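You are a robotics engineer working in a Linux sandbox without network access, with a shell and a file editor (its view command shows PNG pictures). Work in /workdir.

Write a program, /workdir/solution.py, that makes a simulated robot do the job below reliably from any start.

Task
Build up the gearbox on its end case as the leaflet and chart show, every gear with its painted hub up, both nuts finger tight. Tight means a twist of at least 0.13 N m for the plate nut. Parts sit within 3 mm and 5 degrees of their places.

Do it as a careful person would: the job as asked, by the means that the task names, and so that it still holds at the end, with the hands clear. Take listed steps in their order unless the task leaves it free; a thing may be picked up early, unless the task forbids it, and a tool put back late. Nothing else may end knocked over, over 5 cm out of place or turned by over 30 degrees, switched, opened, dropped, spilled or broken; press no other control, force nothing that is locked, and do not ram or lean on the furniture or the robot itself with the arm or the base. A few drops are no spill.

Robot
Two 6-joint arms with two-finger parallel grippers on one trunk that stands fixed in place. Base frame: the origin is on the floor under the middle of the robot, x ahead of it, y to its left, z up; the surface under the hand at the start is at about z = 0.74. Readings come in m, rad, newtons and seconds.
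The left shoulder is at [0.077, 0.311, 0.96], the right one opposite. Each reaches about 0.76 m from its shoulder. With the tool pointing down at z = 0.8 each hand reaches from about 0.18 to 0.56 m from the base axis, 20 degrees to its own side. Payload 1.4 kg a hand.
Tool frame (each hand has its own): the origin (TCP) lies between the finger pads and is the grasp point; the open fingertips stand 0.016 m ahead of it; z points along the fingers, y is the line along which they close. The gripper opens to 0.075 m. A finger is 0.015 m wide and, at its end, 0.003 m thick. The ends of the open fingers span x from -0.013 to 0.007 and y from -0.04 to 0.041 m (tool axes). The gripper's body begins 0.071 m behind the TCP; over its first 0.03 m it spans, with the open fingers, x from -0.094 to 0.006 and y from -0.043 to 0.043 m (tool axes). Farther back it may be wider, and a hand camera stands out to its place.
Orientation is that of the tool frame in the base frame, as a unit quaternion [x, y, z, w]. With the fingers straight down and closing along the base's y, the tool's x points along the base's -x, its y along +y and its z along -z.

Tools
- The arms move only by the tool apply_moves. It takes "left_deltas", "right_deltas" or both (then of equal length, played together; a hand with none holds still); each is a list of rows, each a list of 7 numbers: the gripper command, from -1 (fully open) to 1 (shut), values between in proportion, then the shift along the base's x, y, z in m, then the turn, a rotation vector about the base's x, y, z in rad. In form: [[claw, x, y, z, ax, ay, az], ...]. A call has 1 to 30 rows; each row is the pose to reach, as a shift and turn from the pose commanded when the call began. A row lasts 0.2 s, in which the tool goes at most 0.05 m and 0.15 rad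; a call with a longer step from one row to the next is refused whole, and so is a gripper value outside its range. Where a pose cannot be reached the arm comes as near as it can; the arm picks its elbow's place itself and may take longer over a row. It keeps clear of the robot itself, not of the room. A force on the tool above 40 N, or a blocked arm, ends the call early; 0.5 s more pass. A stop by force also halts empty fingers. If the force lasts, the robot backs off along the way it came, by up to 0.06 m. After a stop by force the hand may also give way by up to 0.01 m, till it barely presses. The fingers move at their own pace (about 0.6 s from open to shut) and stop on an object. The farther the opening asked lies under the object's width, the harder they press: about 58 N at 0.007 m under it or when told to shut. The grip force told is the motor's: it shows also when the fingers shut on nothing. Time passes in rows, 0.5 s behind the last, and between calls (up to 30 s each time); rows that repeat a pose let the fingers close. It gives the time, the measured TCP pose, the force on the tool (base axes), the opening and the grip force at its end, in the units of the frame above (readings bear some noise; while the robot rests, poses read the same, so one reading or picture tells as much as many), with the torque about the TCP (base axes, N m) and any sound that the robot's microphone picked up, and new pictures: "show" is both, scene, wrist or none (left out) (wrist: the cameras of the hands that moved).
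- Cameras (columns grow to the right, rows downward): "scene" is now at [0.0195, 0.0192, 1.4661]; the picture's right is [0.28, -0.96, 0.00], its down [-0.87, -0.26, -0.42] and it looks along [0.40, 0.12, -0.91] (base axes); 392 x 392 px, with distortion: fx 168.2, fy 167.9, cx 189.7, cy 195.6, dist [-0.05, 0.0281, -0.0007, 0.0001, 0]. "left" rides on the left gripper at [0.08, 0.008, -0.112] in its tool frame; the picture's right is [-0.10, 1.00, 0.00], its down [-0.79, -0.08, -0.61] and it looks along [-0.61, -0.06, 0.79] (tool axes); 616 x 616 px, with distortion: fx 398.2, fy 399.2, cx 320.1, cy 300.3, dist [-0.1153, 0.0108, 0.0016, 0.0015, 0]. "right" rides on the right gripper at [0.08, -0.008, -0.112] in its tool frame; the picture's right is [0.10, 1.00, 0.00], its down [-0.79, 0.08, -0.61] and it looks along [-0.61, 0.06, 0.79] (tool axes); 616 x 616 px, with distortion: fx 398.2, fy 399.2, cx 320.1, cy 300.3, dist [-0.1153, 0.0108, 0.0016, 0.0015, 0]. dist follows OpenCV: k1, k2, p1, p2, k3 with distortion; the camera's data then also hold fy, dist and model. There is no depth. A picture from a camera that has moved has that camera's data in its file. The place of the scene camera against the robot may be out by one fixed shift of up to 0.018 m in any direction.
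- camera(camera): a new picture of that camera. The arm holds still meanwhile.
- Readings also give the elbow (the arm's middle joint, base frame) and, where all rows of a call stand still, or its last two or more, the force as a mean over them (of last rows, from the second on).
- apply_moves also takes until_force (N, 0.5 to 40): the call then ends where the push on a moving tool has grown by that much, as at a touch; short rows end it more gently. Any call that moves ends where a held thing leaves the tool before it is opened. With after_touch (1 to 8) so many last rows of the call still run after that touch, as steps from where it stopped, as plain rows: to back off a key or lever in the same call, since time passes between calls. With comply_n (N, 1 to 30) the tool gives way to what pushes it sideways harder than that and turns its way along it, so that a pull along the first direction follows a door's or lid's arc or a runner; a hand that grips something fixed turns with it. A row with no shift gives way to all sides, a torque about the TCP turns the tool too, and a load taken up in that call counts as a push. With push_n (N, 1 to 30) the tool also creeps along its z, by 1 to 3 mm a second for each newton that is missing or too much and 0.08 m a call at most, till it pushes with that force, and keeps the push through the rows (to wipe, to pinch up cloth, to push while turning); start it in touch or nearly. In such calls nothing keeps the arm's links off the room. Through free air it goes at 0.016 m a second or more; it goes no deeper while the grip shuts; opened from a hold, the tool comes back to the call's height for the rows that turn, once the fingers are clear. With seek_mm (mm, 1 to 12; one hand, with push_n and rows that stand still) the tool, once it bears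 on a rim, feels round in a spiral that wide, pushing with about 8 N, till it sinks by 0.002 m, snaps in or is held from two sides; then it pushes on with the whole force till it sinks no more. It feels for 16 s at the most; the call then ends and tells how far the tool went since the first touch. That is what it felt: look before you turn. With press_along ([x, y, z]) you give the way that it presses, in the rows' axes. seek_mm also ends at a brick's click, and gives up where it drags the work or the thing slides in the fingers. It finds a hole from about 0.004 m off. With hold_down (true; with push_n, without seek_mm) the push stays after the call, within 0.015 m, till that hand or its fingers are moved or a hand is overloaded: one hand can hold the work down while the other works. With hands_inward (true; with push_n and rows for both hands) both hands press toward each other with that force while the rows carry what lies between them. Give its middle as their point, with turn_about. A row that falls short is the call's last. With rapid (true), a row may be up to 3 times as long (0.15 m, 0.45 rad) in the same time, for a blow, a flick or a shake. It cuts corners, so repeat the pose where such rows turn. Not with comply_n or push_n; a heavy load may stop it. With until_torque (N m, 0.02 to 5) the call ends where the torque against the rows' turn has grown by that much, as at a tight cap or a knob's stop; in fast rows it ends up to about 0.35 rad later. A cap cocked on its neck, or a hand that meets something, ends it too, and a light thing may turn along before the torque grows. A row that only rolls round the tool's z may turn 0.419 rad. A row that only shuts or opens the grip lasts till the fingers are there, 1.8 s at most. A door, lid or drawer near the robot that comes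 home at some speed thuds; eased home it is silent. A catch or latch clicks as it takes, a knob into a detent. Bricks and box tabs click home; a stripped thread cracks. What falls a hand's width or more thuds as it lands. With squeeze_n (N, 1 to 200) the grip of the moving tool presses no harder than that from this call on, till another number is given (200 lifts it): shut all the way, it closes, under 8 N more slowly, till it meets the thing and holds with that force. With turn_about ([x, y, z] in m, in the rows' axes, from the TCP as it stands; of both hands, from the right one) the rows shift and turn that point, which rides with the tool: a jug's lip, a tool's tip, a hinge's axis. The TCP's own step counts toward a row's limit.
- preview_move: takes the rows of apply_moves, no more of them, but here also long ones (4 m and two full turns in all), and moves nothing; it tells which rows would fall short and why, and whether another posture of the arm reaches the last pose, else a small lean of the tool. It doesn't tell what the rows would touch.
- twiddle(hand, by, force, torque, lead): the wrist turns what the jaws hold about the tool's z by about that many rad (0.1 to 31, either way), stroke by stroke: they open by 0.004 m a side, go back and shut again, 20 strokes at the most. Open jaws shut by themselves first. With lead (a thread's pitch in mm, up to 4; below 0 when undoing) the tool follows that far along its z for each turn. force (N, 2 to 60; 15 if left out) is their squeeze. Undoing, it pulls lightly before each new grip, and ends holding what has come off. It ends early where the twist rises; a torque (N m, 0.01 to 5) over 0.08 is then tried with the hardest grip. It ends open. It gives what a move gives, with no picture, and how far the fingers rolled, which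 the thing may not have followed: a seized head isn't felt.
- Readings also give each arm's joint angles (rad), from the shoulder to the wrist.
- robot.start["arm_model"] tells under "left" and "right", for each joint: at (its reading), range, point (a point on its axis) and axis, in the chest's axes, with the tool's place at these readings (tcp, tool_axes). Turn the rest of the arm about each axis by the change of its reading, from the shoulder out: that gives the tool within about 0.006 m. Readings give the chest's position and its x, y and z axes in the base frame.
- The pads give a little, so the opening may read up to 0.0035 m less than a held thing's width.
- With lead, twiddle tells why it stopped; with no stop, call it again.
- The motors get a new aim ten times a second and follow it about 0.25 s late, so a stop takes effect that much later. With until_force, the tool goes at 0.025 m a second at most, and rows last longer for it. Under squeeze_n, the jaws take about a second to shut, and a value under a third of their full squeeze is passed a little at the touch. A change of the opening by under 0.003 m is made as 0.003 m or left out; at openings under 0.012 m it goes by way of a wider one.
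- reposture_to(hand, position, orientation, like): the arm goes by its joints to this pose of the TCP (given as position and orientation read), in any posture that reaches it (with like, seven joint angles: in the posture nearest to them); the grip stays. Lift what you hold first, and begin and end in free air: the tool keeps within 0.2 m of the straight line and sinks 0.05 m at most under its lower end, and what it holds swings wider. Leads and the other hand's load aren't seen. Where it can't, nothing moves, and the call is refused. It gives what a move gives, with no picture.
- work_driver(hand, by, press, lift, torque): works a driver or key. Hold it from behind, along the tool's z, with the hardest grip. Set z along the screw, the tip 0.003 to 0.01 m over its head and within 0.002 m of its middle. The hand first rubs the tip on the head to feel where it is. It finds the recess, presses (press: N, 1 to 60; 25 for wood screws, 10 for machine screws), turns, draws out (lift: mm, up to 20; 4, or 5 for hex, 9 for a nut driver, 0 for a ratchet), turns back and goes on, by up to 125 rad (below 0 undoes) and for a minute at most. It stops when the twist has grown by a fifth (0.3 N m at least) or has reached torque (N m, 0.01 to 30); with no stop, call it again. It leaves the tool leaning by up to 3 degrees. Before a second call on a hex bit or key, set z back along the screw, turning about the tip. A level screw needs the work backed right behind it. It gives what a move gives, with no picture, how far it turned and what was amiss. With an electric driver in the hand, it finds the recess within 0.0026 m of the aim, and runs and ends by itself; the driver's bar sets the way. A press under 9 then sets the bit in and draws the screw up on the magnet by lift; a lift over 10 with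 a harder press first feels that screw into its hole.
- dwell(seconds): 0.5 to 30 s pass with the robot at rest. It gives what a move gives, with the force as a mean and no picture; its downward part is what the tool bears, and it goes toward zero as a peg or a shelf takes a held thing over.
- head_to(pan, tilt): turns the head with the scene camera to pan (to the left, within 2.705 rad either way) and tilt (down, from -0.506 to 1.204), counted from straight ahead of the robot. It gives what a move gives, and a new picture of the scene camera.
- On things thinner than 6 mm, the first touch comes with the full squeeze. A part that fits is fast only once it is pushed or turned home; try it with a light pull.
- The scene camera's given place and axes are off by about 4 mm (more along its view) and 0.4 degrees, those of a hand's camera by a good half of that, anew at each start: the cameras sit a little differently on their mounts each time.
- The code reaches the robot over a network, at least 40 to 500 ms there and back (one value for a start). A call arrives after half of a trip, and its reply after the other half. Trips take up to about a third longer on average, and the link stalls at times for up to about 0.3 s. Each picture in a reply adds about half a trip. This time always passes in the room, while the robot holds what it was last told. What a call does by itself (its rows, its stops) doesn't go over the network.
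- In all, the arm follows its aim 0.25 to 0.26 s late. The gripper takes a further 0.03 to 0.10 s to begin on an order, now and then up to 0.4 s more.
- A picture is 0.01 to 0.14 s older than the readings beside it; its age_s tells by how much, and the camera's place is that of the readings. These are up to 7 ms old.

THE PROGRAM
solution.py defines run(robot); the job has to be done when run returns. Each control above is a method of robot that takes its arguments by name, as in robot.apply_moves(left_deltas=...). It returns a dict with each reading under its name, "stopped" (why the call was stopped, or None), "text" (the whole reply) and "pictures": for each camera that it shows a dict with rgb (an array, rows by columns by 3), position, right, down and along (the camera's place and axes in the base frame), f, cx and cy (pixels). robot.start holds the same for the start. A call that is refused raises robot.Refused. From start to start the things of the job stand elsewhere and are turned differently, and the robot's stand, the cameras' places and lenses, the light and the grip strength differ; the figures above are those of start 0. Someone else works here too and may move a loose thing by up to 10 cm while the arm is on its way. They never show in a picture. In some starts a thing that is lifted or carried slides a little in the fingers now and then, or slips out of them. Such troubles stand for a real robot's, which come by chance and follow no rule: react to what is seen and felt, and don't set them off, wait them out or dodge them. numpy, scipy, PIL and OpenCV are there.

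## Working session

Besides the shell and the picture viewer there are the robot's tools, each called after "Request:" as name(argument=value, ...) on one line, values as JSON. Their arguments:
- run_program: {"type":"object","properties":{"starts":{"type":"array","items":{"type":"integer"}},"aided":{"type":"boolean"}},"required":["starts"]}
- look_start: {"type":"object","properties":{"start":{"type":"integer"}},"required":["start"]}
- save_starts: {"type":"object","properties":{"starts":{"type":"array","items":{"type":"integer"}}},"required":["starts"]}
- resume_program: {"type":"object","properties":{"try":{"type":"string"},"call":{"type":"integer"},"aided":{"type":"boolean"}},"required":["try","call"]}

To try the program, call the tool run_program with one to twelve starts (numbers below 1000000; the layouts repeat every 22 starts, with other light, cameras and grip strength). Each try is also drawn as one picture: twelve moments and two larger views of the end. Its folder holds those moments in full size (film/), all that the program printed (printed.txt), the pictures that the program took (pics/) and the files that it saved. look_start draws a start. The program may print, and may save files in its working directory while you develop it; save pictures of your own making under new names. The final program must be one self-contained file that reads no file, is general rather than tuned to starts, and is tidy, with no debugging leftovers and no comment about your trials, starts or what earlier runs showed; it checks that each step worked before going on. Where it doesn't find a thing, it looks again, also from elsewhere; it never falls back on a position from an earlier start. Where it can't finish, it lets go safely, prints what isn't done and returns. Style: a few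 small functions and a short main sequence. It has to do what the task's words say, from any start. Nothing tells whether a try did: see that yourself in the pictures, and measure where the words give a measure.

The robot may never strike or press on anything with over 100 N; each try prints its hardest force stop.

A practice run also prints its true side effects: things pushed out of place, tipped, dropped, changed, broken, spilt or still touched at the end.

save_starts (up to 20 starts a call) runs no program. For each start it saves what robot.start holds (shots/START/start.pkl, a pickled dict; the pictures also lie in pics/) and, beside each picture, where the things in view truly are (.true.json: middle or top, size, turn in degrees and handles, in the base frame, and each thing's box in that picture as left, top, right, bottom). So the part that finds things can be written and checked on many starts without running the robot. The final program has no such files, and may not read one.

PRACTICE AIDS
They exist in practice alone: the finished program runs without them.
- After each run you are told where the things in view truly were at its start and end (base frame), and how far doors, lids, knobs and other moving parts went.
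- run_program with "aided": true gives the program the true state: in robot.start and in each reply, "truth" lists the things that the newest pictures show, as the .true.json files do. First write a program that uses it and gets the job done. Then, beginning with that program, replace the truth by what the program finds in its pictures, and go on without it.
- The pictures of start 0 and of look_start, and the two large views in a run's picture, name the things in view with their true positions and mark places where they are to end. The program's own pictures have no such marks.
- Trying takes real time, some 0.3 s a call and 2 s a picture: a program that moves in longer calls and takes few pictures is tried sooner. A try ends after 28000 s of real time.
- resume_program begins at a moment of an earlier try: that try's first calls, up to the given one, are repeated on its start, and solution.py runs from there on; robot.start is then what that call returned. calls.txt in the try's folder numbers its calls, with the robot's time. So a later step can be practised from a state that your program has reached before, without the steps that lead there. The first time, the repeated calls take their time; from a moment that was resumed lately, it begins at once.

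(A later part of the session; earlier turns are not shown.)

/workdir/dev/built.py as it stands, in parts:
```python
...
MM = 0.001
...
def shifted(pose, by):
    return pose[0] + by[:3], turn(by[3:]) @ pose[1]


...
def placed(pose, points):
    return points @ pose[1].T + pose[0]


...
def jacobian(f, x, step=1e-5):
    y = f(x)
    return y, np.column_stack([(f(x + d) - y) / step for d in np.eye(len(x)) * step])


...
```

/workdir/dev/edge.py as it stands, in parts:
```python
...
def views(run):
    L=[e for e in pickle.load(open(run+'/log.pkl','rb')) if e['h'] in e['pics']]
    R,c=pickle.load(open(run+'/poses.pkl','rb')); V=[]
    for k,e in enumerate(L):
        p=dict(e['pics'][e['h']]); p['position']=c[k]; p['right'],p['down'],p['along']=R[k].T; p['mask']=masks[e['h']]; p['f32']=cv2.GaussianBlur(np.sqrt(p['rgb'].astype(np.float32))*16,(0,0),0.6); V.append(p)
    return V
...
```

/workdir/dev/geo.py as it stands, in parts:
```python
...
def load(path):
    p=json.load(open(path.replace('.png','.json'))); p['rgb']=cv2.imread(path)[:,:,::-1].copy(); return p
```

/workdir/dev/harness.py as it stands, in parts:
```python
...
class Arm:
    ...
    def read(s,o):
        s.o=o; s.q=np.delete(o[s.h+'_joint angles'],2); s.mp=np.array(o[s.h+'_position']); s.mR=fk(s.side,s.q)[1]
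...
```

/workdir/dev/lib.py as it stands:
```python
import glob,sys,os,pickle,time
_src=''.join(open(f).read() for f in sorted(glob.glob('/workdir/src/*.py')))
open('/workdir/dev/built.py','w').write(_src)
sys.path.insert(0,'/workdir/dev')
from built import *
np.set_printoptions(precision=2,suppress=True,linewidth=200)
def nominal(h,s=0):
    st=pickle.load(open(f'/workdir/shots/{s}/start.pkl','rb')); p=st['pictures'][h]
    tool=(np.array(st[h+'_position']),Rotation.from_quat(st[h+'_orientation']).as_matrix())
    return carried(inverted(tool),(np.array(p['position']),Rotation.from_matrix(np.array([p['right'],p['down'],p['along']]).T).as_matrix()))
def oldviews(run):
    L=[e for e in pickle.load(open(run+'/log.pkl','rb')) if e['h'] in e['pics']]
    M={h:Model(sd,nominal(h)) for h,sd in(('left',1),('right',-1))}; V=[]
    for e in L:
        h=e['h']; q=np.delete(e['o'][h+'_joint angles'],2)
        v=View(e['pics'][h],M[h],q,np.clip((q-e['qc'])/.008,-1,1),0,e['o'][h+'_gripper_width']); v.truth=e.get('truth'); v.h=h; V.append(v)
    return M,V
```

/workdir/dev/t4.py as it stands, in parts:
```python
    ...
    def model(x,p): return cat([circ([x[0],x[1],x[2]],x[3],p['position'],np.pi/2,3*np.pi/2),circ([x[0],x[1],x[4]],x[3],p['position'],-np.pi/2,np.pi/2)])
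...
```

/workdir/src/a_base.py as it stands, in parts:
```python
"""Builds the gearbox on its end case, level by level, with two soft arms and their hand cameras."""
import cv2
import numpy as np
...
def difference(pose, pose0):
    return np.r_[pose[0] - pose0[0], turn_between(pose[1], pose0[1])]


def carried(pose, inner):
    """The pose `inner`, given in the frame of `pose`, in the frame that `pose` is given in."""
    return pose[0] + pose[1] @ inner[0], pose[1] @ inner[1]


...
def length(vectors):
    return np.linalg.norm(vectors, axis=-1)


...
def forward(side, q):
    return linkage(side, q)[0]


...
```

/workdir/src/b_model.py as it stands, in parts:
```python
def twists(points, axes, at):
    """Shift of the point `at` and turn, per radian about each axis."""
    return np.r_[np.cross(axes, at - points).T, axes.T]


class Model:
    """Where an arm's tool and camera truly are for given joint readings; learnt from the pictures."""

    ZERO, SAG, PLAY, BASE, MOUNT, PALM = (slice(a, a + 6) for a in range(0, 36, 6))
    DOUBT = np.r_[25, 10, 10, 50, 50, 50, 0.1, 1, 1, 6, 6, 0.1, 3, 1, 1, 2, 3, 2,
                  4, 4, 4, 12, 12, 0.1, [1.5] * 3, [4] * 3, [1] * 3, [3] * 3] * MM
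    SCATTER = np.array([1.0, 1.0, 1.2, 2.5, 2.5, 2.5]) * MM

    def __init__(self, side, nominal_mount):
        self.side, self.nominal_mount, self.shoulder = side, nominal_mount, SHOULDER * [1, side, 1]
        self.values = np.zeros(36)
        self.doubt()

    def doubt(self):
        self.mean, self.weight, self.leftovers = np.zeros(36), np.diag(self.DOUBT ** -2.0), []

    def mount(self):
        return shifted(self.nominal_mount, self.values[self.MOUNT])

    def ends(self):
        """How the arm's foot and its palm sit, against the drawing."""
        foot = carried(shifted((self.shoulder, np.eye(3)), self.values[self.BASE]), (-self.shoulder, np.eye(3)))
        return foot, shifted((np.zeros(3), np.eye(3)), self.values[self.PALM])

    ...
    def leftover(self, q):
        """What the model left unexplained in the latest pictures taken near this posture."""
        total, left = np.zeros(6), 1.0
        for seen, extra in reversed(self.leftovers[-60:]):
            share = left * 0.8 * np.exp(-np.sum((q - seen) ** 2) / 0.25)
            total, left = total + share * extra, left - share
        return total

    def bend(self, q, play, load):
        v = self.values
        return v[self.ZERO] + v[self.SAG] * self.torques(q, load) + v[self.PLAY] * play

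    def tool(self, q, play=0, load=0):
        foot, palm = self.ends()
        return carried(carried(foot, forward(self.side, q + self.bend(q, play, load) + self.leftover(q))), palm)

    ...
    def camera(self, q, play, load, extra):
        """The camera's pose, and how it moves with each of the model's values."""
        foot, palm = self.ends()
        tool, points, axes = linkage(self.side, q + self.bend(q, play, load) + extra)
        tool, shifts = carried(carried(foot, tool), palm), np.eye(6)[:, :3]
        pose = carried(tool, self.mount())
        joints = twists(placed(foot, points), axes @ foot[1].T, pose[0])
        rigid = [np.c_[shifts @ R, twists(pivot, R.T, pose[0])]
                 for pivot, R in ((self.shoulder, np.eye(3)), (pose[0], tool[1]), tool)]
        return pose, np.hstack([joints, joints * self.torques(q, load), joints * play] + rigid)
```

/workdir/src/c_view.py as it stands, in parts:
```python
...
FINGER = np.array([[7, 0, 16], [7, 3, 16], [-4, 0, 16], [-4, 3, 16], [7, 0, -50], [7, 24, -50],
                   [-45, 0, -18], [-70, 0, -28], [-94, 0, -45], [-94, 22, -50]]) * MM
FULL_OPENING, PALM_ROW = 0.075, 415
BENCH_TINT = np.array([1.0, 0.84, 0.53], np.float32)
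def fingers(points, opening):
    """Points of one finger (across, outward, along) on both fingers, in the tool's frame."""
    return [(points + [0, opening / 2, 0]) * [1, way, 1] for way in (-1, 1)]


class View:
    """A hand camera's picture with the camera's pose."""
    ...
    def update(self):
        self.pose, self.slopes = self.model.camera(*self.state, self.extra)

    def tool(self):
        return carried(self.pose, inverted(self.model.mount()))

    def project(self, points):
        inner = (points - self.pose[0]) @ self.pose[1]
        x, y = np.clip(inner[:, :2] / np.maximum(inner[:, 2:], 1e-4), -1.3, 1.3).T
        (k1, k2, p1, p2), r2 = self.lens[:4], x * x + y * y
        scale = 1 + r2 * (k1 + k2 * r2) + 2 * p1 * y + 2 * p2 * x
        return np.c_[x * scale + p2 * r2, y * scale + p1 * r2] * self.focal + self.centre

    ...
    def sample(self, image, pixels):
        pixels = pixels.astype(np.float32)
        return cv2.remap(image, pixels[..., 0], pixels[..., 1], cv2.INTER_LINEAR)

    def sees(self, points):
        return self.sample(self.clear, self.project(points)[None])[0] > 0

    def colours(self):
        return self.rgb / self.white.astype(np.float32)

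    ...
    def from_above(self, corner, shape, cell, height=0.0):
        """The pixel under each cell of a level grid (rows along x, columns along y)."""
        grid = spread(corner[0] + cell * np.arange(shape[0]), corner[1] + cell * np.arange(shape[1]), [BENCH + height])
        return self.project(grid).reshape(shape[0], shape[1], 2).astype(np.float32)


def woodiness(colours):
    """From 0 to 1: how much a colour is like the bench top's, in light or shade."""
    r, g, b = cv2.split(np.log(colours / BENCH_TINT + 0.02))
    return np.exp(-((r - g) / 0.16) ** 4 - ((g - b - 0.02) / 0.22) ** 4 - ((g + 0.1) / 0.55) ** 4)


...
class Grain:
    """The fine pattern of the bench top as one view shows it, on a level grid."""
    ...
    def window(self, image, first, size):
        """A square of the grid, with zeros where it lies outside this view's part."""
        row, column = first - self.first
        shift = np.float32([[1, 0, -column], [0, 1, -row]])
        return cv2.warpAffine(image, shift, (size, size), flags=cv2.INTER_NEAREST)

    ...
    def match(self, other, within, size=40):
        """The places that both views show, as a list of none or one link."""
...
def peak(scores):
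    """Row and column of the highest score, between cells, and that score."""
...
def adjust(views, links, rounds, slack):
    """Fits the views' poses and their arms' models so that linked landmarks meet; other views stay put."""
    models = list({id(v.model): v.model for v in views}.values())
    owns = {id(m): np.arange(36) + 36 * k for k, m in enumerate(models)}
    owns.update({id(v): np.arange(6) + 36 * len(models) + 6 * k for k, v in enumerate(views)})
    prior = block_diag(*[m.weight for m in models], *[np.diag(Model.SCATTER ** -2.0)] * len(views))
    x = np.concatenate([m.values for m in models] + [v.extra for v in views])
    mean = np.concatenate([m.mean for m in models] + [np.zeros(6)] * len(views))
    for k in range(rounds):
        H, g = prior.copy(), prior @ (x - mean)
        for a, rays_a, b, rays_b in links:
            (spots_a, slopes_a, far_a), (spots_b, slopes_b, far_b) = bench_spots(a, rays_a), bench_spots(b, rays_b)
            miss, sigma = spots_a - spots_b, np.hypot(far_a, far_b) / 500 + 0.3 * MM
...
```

```bash
cd /workdir && python - <<'E'
s=open('src/b_model.py').read()
s=s.replace("ZERO, SAG, PLAY, BASE, MOUNT, PALM = (slice(a, a + 6) for a in range(0, 36, 6))","ZERO, SAG, PLAY, BASE, PALM = (slice(a, a + 6) for a in range(0, 30, 6))")
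s=s.replace("4, 4, 4, 12, 12, 0.1, [1.5] * 3, [4] * 3, [1] * 3, [3] * 3] * MM","4, 4, 4, 12, 20, 0.1, 1, 1, 1, 4, 4, 4] * MM")
s=s.replace("[1.0, 1.0, 1.2, 2.5, 2.5, 2.5]","[1.2, 0.7, 0.7, 1.5, 1.5, 1.8]")
s=s.replace("nominal_mount):","mount):").replace("self.side, self.nominal_mount, self.shoulder = side, nominal_mount,","self.side, self.mount, self.shoulder = side, mount,")
s=s.replace("np.zeros(36)","np.zeros(30)")
s=s.replace('''    def mount(self):
        return shifted(self.nominal_mount, self.values[self.MOUNT])

''','')
s=s.replace("self.mount()","self.mount")
s=s.replace("""        rigid = [np.c_[shifts @ R, twists(pivot, R.T, pose[0])]
                 for pivot, R in ((self.shoulder, np.eye(3)), (pose[0], tool[1]), tool)]
""","""        rigid = [np.c_[shifts @ R, twists(pivot, R.T, pose[0])] for pivot, R in ((self.shoulder, np.eye(3)), tool)]
""")
open('src/b_model.py','w').write(s)
s=open('src/c_view.py').read()
s=s.replace("np.arange(36) + 36 * k","np.arange(30) + 30 * k").replace("36 * len(models)","30 * len(models)").replace("self.model.mount()","self.model.mount")
s=s.replace('''def woodiness(colours):''','''def fingertip_shift(views):
    """How far the open fingertips lie from where the camera's given place puts them, in the tool's axes."""
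    view, half = views[0], 16
    dark = -np.percentile([v.rgb.mean(2) for v in views], 70, axis=0).astype(np.float32)
    tips, found = [], []
    for finger in fingers(FINGER, FULL_OPENING):
        outline = view.project(placed(view.tool(), finger))
        drawn = np.zeros(np.array(dark.shape) * 4, np.float32)
        cv2.fillConvexPoly(drawn, cv2.convexHull(np.rint(outline * 4 + 1.5).astype(np.int32)), 1)
        drawn = cv2.GaussianBlur(cv2.resize(drawn, dark.shape[::-1], interpolation=cv2.INTER_AREA), (0, 0), 1.0)
        x, y = outline[0].astype(int)
        scores = cv2.matchTemplate(dark[y - 2 * half:y + 2 * half, x - 2 * half:x + 2 * half],
                                   drawn[y - half:y + half, x - half:x + half], cv2.TM_CCOEFF_NORMED)
        tips.append(finger[0])
        found.append(outline[0] + peak(scores)[0][::-1] - half)
    seen, slopes = jacobian(lambda d: view.project(placed(view.tool(), tips + d)).ravel(), np.zeros(3))
    return np.linalg.lstsq(slopes, np.ravel(found) - seen, rcond=None)[0]


def woodiness(colours):''')
open('src/c_view.py','w').write(s)
E
cat > dev/t11.py <<'E'
from lib import *
S={'left':[],'right':[]}; ims=[]
for s in range(20):
    st=pickle.load(open(f'shots/{s}/start.pkl','rb'))
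    for h,sd in(('left',1),('right',-1)):
        m=Model(sd,nominal(h,s)); v=View(st['pictures'][h],m,np.delete(st[h+'_joint angles'],2),0,0,.075)
        S[h].append(np.r_[fingertip_shift([v]),m.mount[0]]*1e3)
        if s<3:
            im=cv2.resize(v.rgb[:,:,::-1],None,fx=6,fy=6,interpolation=cv2.INTER_CUBIC)
            for f in fingers(FINGER,.075):
                u=v.project(placed(v.tool(),f+S[h][-1][:3]/1e3)); cv2.polylines(im,[cv2.convexHull((u*6+2.5).astype(np.int32))],True,(0,0,255),1)
                x,y=(u[0]*6).astype(int); ims.append(im[y-60:y+240,x-150:x+150])
for h in S: print(h,np.array(S[h]),np.median(S[h],0))
cv2.imwrite('pics/m.png',np.vstack([np.hstack(ims[i:i+4]) for i in(0,4,8)]))
for run in ('runs/008_start1','runs/008_start8','runs/008_start13','runs/008_start19'):
    M,V=oldviews(run); print(run,[fingertip_shift([v for v in V if v.h==h])*1e3 for h in M])
E
python dev/t11.py
```

```text
left [[  -5.82    2.04   14.22   78.68    7.53 -111.15]
 [  -1.01    0.48    5.26   78.81    7.75 -111.12]
 [  -7.13    2.2    11.44   78.76    7.65 -110.99]
 [  -3.17    1.15    8.63   78.73    8.04 -111.01]
 [   4.02    1.32  -11.72   78.58    7.8  -110.86]
 [  -3.51    2.02    9.69   78.59    7.78 -111.16]
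 [  -0.1    -0.64   -0.4    78.8     8.12 -111.06]
 [  -1.89   -1.87   -0.43   78.95    7.68 -111.09]
 [  -2.65    0.33   -0.84   78.52    8.04 -111.23]
 [  -2.97    4.52    6.53   78.75    7.72 -111.08]
 [  -7.44    1.22    7.74   78.65    7.79 -111.22]
 [  -5.6     3.29    8.91   78.61    7.74 -111.24]
 [  -3.84    1.02   -0.06   78.6     7.57 -110.98]
 [  -9.94   -3.15   11.51   78.5     7.97 -111.17]
 [  -6.78   -1.49   20.01   78.67    8.01 -111.04]
 [   1.37    1.21   -2.16   78.72    7.32 -111.08]
 [  -1.63    0.42    3.04   78.98    8.04 -111.36]
 [  -3.85   -2.38   -0.45   78.73    7.64 -111.36]
 [  -5.38   -2.18   13.32   78.76    8.04 -111.31]
 [  -5.77   -1.53   13.98   78.62    7.94 -111.39]] [  -3.67    0.75    7.14   78.7     7.78 -111.14]
right [[  -7.35   -1.42   16.14   79.36   -7.19 -112.72]
 [  -0.82    0.22    1.91   79.3    -7.53 -112.45]
 [  -3.98    2.32    0.68   79.02   -7.26 -112.62]
 [  -4.29   -2.29   14.41   79.48   -7.38 -112.28]
 [   0.4    -1.76   -8.07   79.24   -7.49 -112.6 ]
 [   0.48    3.43   -0.38   79.21   -7.65 -112.91]
 [  -5.24   -0.58    1.34   79.3    -7.59 -112.71]
 [  -2.61   -0.12   -3.03   78.92   -7.9  -112.74]
 [   2.5    -0.03    1.6    79.14   -7.49 -112.34]
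 [  -2.17   -2.06    0.09   79.27   -8.04 -112.89]
 [  -2.67   -0.7    -0.18   79.41   -7.52 -112.61]
 [  -0.23    0.18   -1.84   79.13   -7.67 -112.76]
 [  -3.47    0.35    1.64   78.96   -7.75 -112.77]
 [  -0.56    1.32   -3.12   79.05   -7.41 -112.71]
 [  -8.08   -1.35    3.29   78.81   -7.49 -112.63]
 [   0.5     1.53    0.51   79.56   -7.04 -112.5 ]
 [  -2.43    0.09   -1.39   79.24   -7.25 -112.8 ]
 [  -3.97    2.15    0.7    78.95   -7.15 -112.88]
 [  -1.8     1.34   -0.58   79.48   -7.3  -112.44]
 [  -4.82   -2.19    4.84   79.     -7.41 -112.68]] [  -2.52    0.03    0.59   79.22   -7.49 -112.69]
runs/008_start1 [array([-4.08,  0.52,  3.95]), array([-0.57,  0.63,  1.21])]
runs/008_start8 [array([-2.52, -0.06, -0.52]), array([ 3.53,  1.15, -3.28])]
runs/008_start13 [array([-0.75,  0.86,  0.53]), array([-0.95,  1.58, -2.8 ])]
runs/008_start19 [array([-1.59,  3.18, -1.9 ]), array([-4.48, -2.02,  5.07])]
```

View /workdir/pics/m.png

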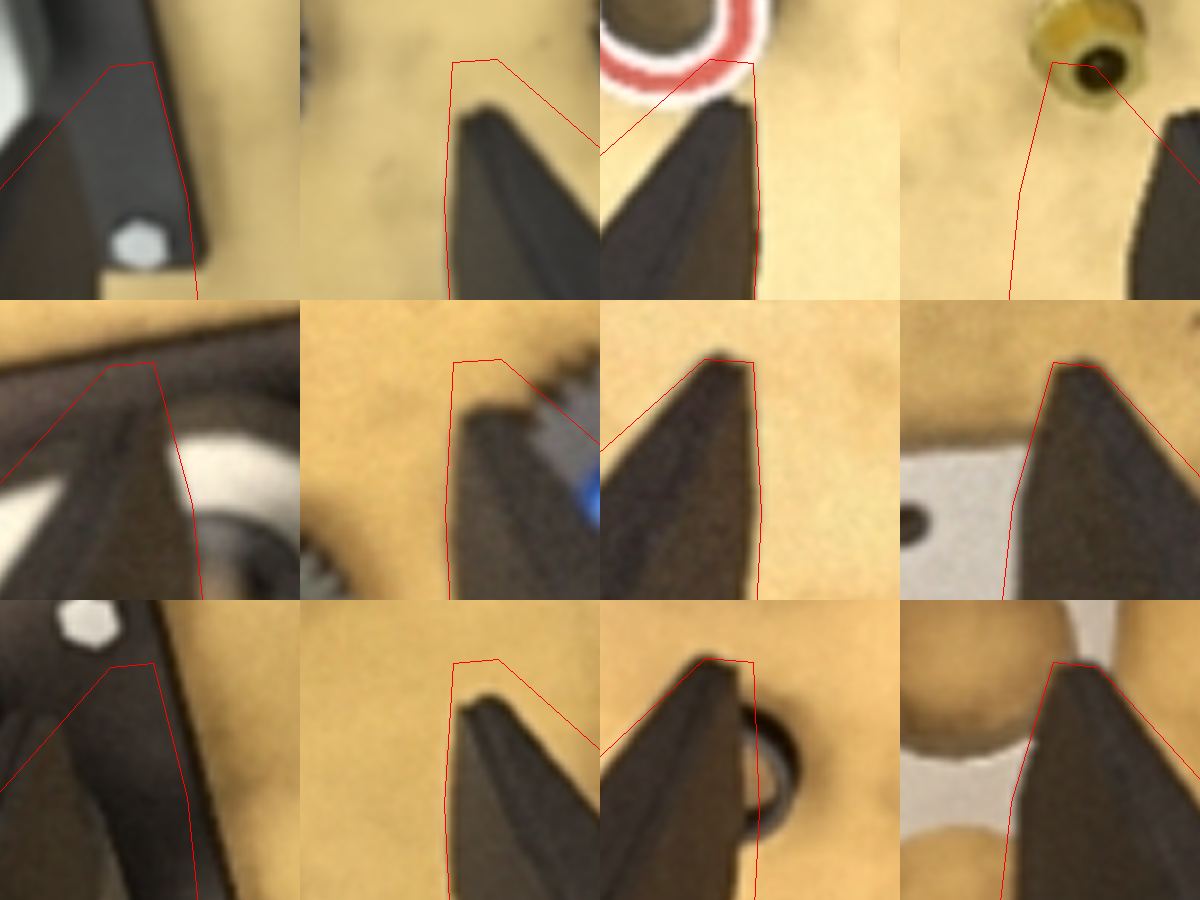

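```bash
cd /workdir && python - <<'E'
s=open('src/c_view.py').read()
s=s.replace('''FULL_OPENING, PALM_ROW''','''FINGERTIP = np.array([[5.5, 0, 16], [5.5, 2.3, 16], [-4, -0.2, 16], [7, 9.5, -15], [-30, 1.5, -5]]) * MM
FULL_OPENING, PALM_ROW''')
s=s.replace("for finger in fingers(FINGER, FULL_OPENING):","for finger in fingers(FINGERTIP, FULL_OPENING):")
open('src/c_view.py','w').write(s)
E
cat > dev/t11.py <<'E'
from lib import *
ims=[]
for run in ('runs/008_start1','runs/008_start8','runs/008_start13','runs/008_start19','runs/004_start0'):
    M,V=oldviews(run)
    for h in M:
        W=[v for v in V if v.h==h]; v=W[0]; d=fingertip_shift(W); print(run,h,d*1e3)
        im=cv2.resize(np.percentile([w.rgb for w in W],70,axis=0).astype(np.uint8)[:,:,::-1],None,fx=6,fy=6,interpolation=cv2.INTER_CUBIC)
        for f in fingers(FINGERTIP,.075):
            u=v.project(placed(v.tool(),f+d)); cv2.polylines(im,[cv2.convexHull((u*6+2.5).astype(np.int32))],True,(0,0,255),1)
            x,y=(u[0]*6).astype(int); ims.append(im[y-40:y+200,x-150:x+150])
cv2.imwrite('pics/m.png',np.vstack([np.hstack(ims[i:i+4]) for i in(0,4,8,12,16)]))
E
python dev/t11.py
```

```text
runs/008_start1 left [-1.94  0.61  3.28]
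runs/008_start1 right [1.64 0.57 0.76]
runs/008_start8 left [-0.39  0.05 -1.05]
runs/008_start8 right [ 5.93  1.07 -4.22]
runs/008_start13 left [ 1.44  0.99 -0.07]
runs/008_start13 right [ 1.34  1.5  -3.67]
runs/008_start19 left [ 0.67  3.31 -2.65]
runs/008_start19 right [-2.4  -2.06  4.44]
runs/004_start0 left [ 0.01 -0.51  0.48]
runs/004_start0 right [ 0.49  1.94 -0.02]
```

View /workdir/pics/m.png

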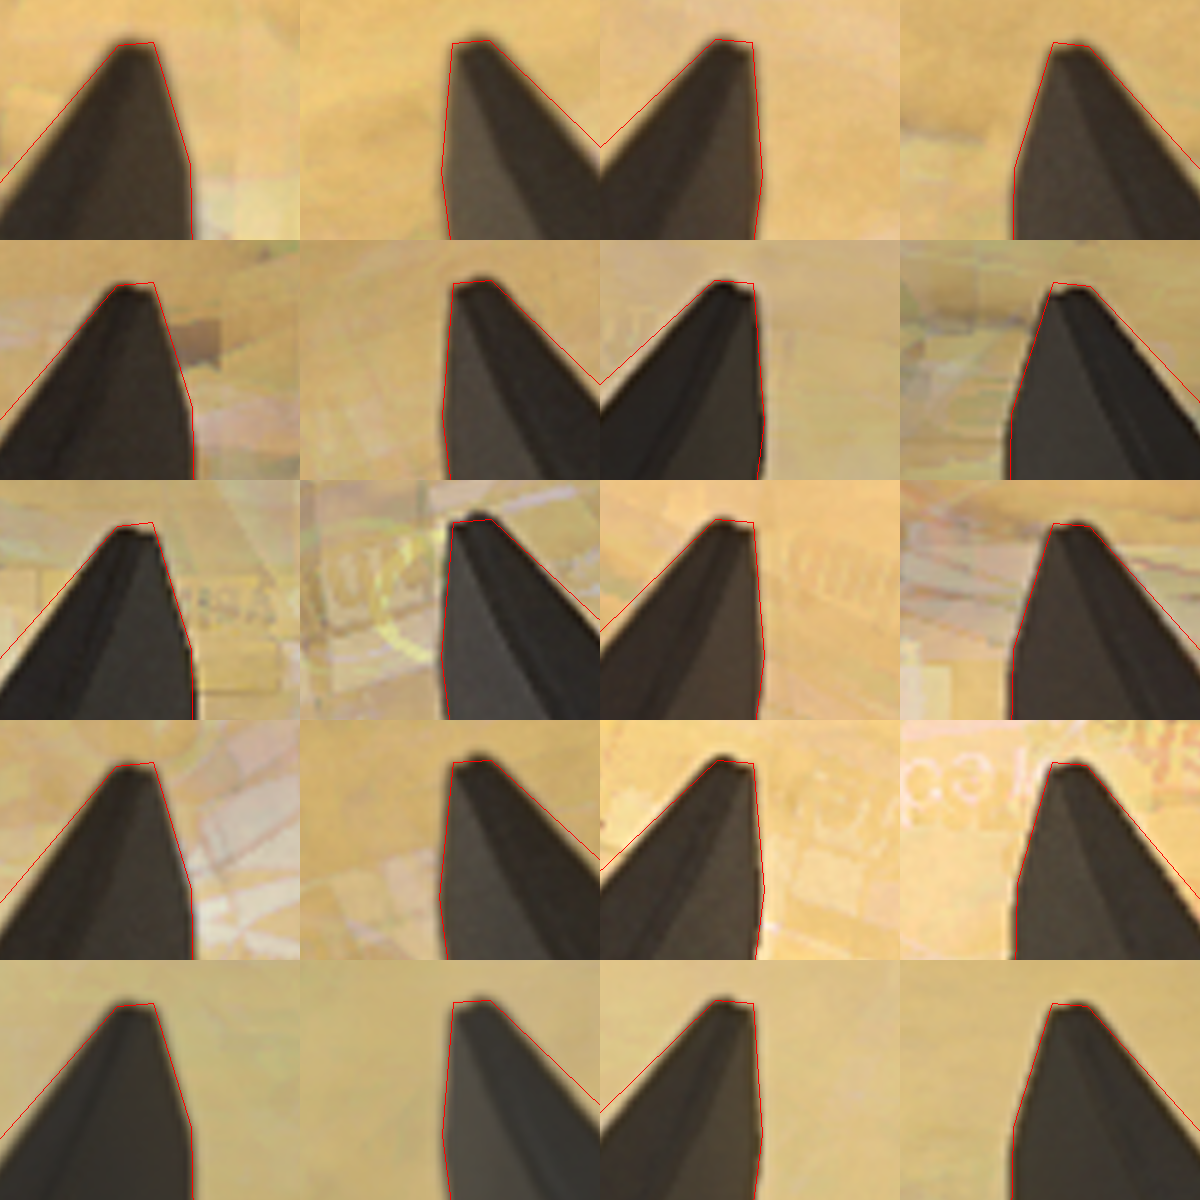

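```bash
cd /workdir && cat >> src/c_view.py <<'E'
def calibrate(views):
    """Learns both arms' true poses from views that overlap; gives the views' grain, to be the map."""
    models = list({id(v.model): v.model for v in views}.values())
    for model in models:
        model.mount = model.mount[0] - fingertip_shift([v for v in views if v.model is model]), model.mount[1]
    for cell, within in ((2.0, 60), (1.6, 12), (1.2, 4)):
        for view in views:
            view.update()
        grains = [Grain(view, cell * MM) for view in views]
        links = [link for a, b in combinations(grains, 2) for link in a.match(b, within * MM)]
        for model in models:
            model.doubt()
        adjust(views, links, 10, within)
    return [Grain(view, cell * MM) for view in views]


def locate(view, grains):
    """Refines a new view's pose, and with it the arm's model, against the map."""
    grain, size = Grain(view, grains[0].cell), 400
    first = grain.first + np.array(grain.bare.shape) // 2 - size // 2
    own = grain.window(grain.bare, first, size)
    best = sorted(grains, key=lambda g: -(g.window(g.bare, first, size) * own).sum())[:5]
    links = [link for other in best for link in grain.match(other, 6 * MM)]
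    adjust([view], links, 6, 6)
    return sum(len(link[1]) for link in links)


E
sed -i 's/^import cv2/from itertools import combinations\n\nimport cv2/' src/a_base.py
cat > dev/t10.py <<'E'
from lib import *
for run in sys.argv[1:]:
    M,V=oldviews(run); t=time.time()
    if '004' in run: V=[v for v in V if v.pose[0][2]>0.98]
    G=calibrate(V); print(time.time()-t)
    for h,m in M.items():
        print(h,*[(m.values[s]*1e3).round(1) for s in (m.ZERO,m.SAG,m.PLAY,m.BASE,m.PALM)],'\n  extra rms',np.array([v.extra for v in V if v.model is m]).std(0)*1e3,'tcp',np.array([difference(v.tool(),carried(carried(m.ends()[0],forward(m.side,v.state[0]+m.bend(*v.state))),m.ends()[1])) for v in V if v.model is m]).std(0)*1e3)
    pickle.dump((M,V),open(run+'/views.pkl','wb'))
    if '004' in run:
        for v in oldviews(run)[1]:
            if v.pose[0][2]>0.98: continue
            v.model=M[v.h]; v.extra=v.model.leftover(v.state[0]); v.update(); p=v.tool(); t=time.time(); n=locate(v,G); print(v.h,p[0]*1e3,n,difference(v.tool(),p)*1e3,round(time.time()-t,2))
E
python dev/t10.py runs/008_start{19,1,8,13} runs/004_start0 2>&1
cat > dev/t12.py <<'E'
from lib import *
rows={}
rng=np.random.default_rng(0)
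for run in ('runs/008_start1','runs/008_start8','runs/008_start13','runs/008_start19'):
    M,V=pickle.load(open(run+'/views.pkl','rb')); T={}
    for v in V:
        for t in v.truth or []: T[tuple(t['centre'])]=t
    for t in T.values():
        c=np.array(t['centre']); top=t['foot_top_z'][1]-.74
        for v in V:
            d=c-v.pose[0]
            if v.sees(c[None])[0] and length(d[:2])<-2*d[2]:
                px=v.from_above(c[:2]-.045,(120,120),.00075,top)
                rows.setdefault(t['name'],[]).append(np.clip(v.sample(v.colours(),px)*200,0,255).astype(np.uint8)[::-1,::-1,::-1])
print({k:len(v) for k,v in rows.items()})
cv2.imwrite('pics/m.png',np.vstack([np.hstack([r[i] for i in np.linspace(0,len(r)-1,16).astype(int)]) for k,r in sorted(rows.items())]))
E
python dev/t12.py
```

```text
16.04173469543457
left [ 29.2  10.7  -3.9 -58.1  27.2 -27. ] [ 0.   0.4 -0.2  2.   2.8  0. ] [2.  0.2 0.6 0.5 2.1 0.6] [ -1.9  -2.2  -1.5  -4.6 -19.9  -0. ] [ 0.7  0.1 -2.1  1.5 -1.2  0.1] 
  extra rms [0.4  0.19 0.18 0.68 0.55 0.43] tcp [0.24 0.19 0.12 0.51 0.95 0.46]
right [-15.5  14.5   7.3  -3.8  21.4 -15.2] [0.  0.6 0.4 5.5 3.3 0. ] [4.1 1.1 0.7 1.6 2.  1.1] [  1.9   2.2  -0.2   0.8 -24.8  -0. ] [ 0.9  0.2 -1.3  0.7  4.9 -0.2] 
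  extra rms [1.13 0.41 0.27 0.38 0.86 0.95] tcp [0.37 0.41 0.23 0.59 1.02 2.03]
16.104864358901978
left [ -8.6   9.6  -0.4  32.2 -35.8 -86.2] [0.  0.8 0.2 3.9 6.1 0. ] [3.4 1.4 0.2 1.7 3.4 3.6] [  0.1   0.7  -3.6   1.7 -20.2   0. ] [ 0.5  0.1 -2.2  1.2 -2.7  0.5] 
  extra rms [0.76 0.39 0.25 0.74 0.99 1.06] tcp [0.29 0.2  0.2  0.72 1.31 1.55]
right [ -5.2  10.7   2.1  23.7 -23.1   3.9] [ 0.   0.4  0.3 10.9  2.8 -0. ] [4.  1.1 0.8 0.8 3.5 3.1] [ -0.1  -0.7  -2.3  -5.7 -17.4  -0. ] [ 0.6 -0.  -1.9 -0.1 -0.4  0. ] 
  extra rms [0.6  0.37 0.19 0.72 0.66 0.9 ] tcp [0.18 0.27 0.17 0.62 0.72 1.32]
15.255681276321411
left [  7.2  -3.5   0.1  30.9  44.8 -16.8] [ 0.   0.7 -0.1  2.4  4.2 -0. ] [1.8 0.9 0.3 1.2 1.8 0.6] [  0.1  -0.3  -5.7  -3.  -11.5  -0. ] [ 0.4  0.4 -2.3 -2.1  1.2 -0.2] 
  extra rms [1.39 0.25 0.23 0.67 0.69 0.85] tcp [0.24 0.49 0.14 0.85 0.85 1.65]
right [ 9.4  4.4  7.5  2.4 -1.5 40.5] [ 0.   0.7  0.3  5.6  1.6 -0. ] [3.2 1.3 0.7 1.6 2.8 0.8] [ -0.1   0.3  -1.4  -3.4 -15.9   0. ] [ 1.1  0.2 -2.9  2.2 -1.8  0.1] 
  extra rms [0.75 0.35 0.16 0.52 0.46 0.97] tcp [0.25 0.23 0.15 0.55 0.68 1.57]
16.300477981567383
left [ 29.1   5.8  -2.8 -24.2  -7.7  -9.4] [ 0.   0.4  0.2  5.5  3.  -0. ] [ 3.1 -0.   0.2  0.6  1.6  1.3] [ -1.9  -0.   -0.7   0.9 -14.   -0. ] [ 1.1 -0.  -1.5 -4.5 -0.3  0.1] 
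  extra rms [0.67 0.11 0.16 0.55 0.52 0.46] tcp [0.12 0.3  0.07 0.6  0.67 0.79]
right [-16.6  -0.9   2.5  69.2  49.9  66.7] [0.  0.7 0.3 8.3 2.6 0. ] [3.2 1.4 0.3 1.1 2.9 1.1] [ 1.9  0.  -2.4  1.9 -5.6 -0. ] [ 0.8 -0.  -1.8  0.3  0.1  0.5] 
  extra rms [1.04 0.36 0.21 0.77 1.34 0.98] tcp [0.26 0.49 0.19 1.24 1.06 1.64]
20.976377725601196
left [-13.5  13.6   7.7 -23.8 -62.4  18.4] [ 0.   0.6  0.3  8.7  1.7 -0. ] [3.  0.6 0.  0.7 1.8 0.9] [  0.2   6.2   0.7   5.3 -23.    0. ] [ 0.7  0.4 -1.8  3.1 -0.8 -0.4] 
  extra rms [0.63 0.44 0.23 0.72 0.74 0.94] tcp [0.25 0.29 0.19 0.71 1.04 1.1 ]
right [ -8.4   2.2   4.  -19.7 -45.5  76.9] [ 0.   0.5  0.3  6.4  0.8 -0. ] [1.9 0.8 0.3 0.6 1.5 1. ] [ -0.2  -6.2   0.1  -1.9 -13.4  -0. ] [ 0.6  0.2 -0.7 -0.1  1.   0.3] 
  extra rms [1.75 0.28 0.26 0.87 0.81 0.9 ] tcp [0.44 0.47 0.18 0.88 1.09 2.44]
left [442.36 460.66 875.82] 217 [-0.02  0.1  -0.79  0.38  1.6   0.02] 0.19
left [497.71 493.86 885.87] 163 [-0.27 -0.42 -0.07 -0.78  0.21 -0.21] 0.15
left [425.47 502.48 858.09] 174 [ 0.29 -0.4  -0.11  0.38  0.2  -0.86] 0.17
left [428.71 503.32 853.97] 171 [ 0.43  1.17 -0.15  2.11 -1.96  3.06] 0.15
left [310.13 506.36 795.34] 56 [-0.06  0.62  0.24  0.75 -0.57  0.7 ] 0.08
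left [316.47 508.49 793.19] 65 [ 0.38 -0.16  0.07 -0.32 -1.17 -1.44] 0.1
left [414.53 491.22 798.  ] 108 [-0.96  1.14  0.05  0.64  1.63  4.73] 0.11
left [412.8  488.61 786.25] 33 [ 0.33  0.32  0.03  1.5  -0.57 -0.32] 0.05
left [479.15 717.73 809.51] 44 [-0.24  0.18  0.33  0.93  0.13 -0.1 ] 0.06
left [588.38 488.26 783.04] 48 [ 0.09 -1.45 -0.39 -1.4   1.05 -2.38] 0.07
left [397.18 198.09 925.44] 142 [ 0.84  0.59  0.79 -0.72 -1.69  3.82] 0.14
left [326.92 202.72 837.98] 20 [-0.07 -0.75  0.25 -1.66 -0.67 -2.26] 0.07
left [568.39 199.42 831.51] 109 [-0.25 -0.06  0.13  0.48  0.02 -1.04] 0.1
right [ 438.89 -148.21  875.48] 277 [-0.51 -0.09 -0.27  0.43  0.63 -0.48] 0.2
right [ 500.08 -200.04  882.8 ] 207 [-0.84 -0.52 -0.61 -3.23  2.3  -0.33] 0.19
right [ 415.33 -152.48  853.43] 233 [0.31 0.74 0.02 1.15 0.67 0.09] 0.2
right [ 364.69 -147.14  845.66] 220 [ 0.84  1.11 -0.14  1.58 -3.97  4.7 ] 0.15
right [388.91 -54.23 786.75] 113 [-0.01 -0.61  0.28 -1.03  0.69  1.11] 0.11
right [389.13 -57.25 773.51] 47 [ 0.19 -0.53 -0.01 -0.79 -0.12 -0.64] 0.06
right [404.08  -2.37 787.  ] 116 [ 0.05 -0.55 -0.   -1.01  1.16 -2.44] 0.11
right [394.92  -5.32 770.15] 18 [-0.07  1.2   0.43  2.86 -0.73  1.03] 0.05
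right [ 363.53 -214.92  785.05] 102 [-0.18  0.59  0.26  1.32  0.17 -0.44] 0.1
right [ 357.65 -213.75  776.93] 27 [ 0.17  0.27  0.27 -0.06 -0.9   1.29] 0.05
right [ 261.9  -167.44  783.7 ] 54 [-0.09 -0.11 -0.17 -0.47  0.43  0.44] 0.08
right [404.21 223.13 942.54] 131 [-0.27  0.3   0.13  0.73 -0.47  0.76] 0.17
right [409.39 168.67 919.21] 124 [-0.56 -0.4  -0.57 -0.79  2.76 -1.  ] 0.15
{'eighteen tooth gear': 31, 'forty tooth gear': 16, 'twenty-three tooth gear': 47, 'spacer sleeve': 125, 'synchro hub': 73, 'thirty-five tooth gear': 18, 'twenty-seven tooth gear': 50, 'thirty-one tooth gear': 58, 'sealed bearing': 47, 'bearing plate': 34, 'plate nut': 9}
```

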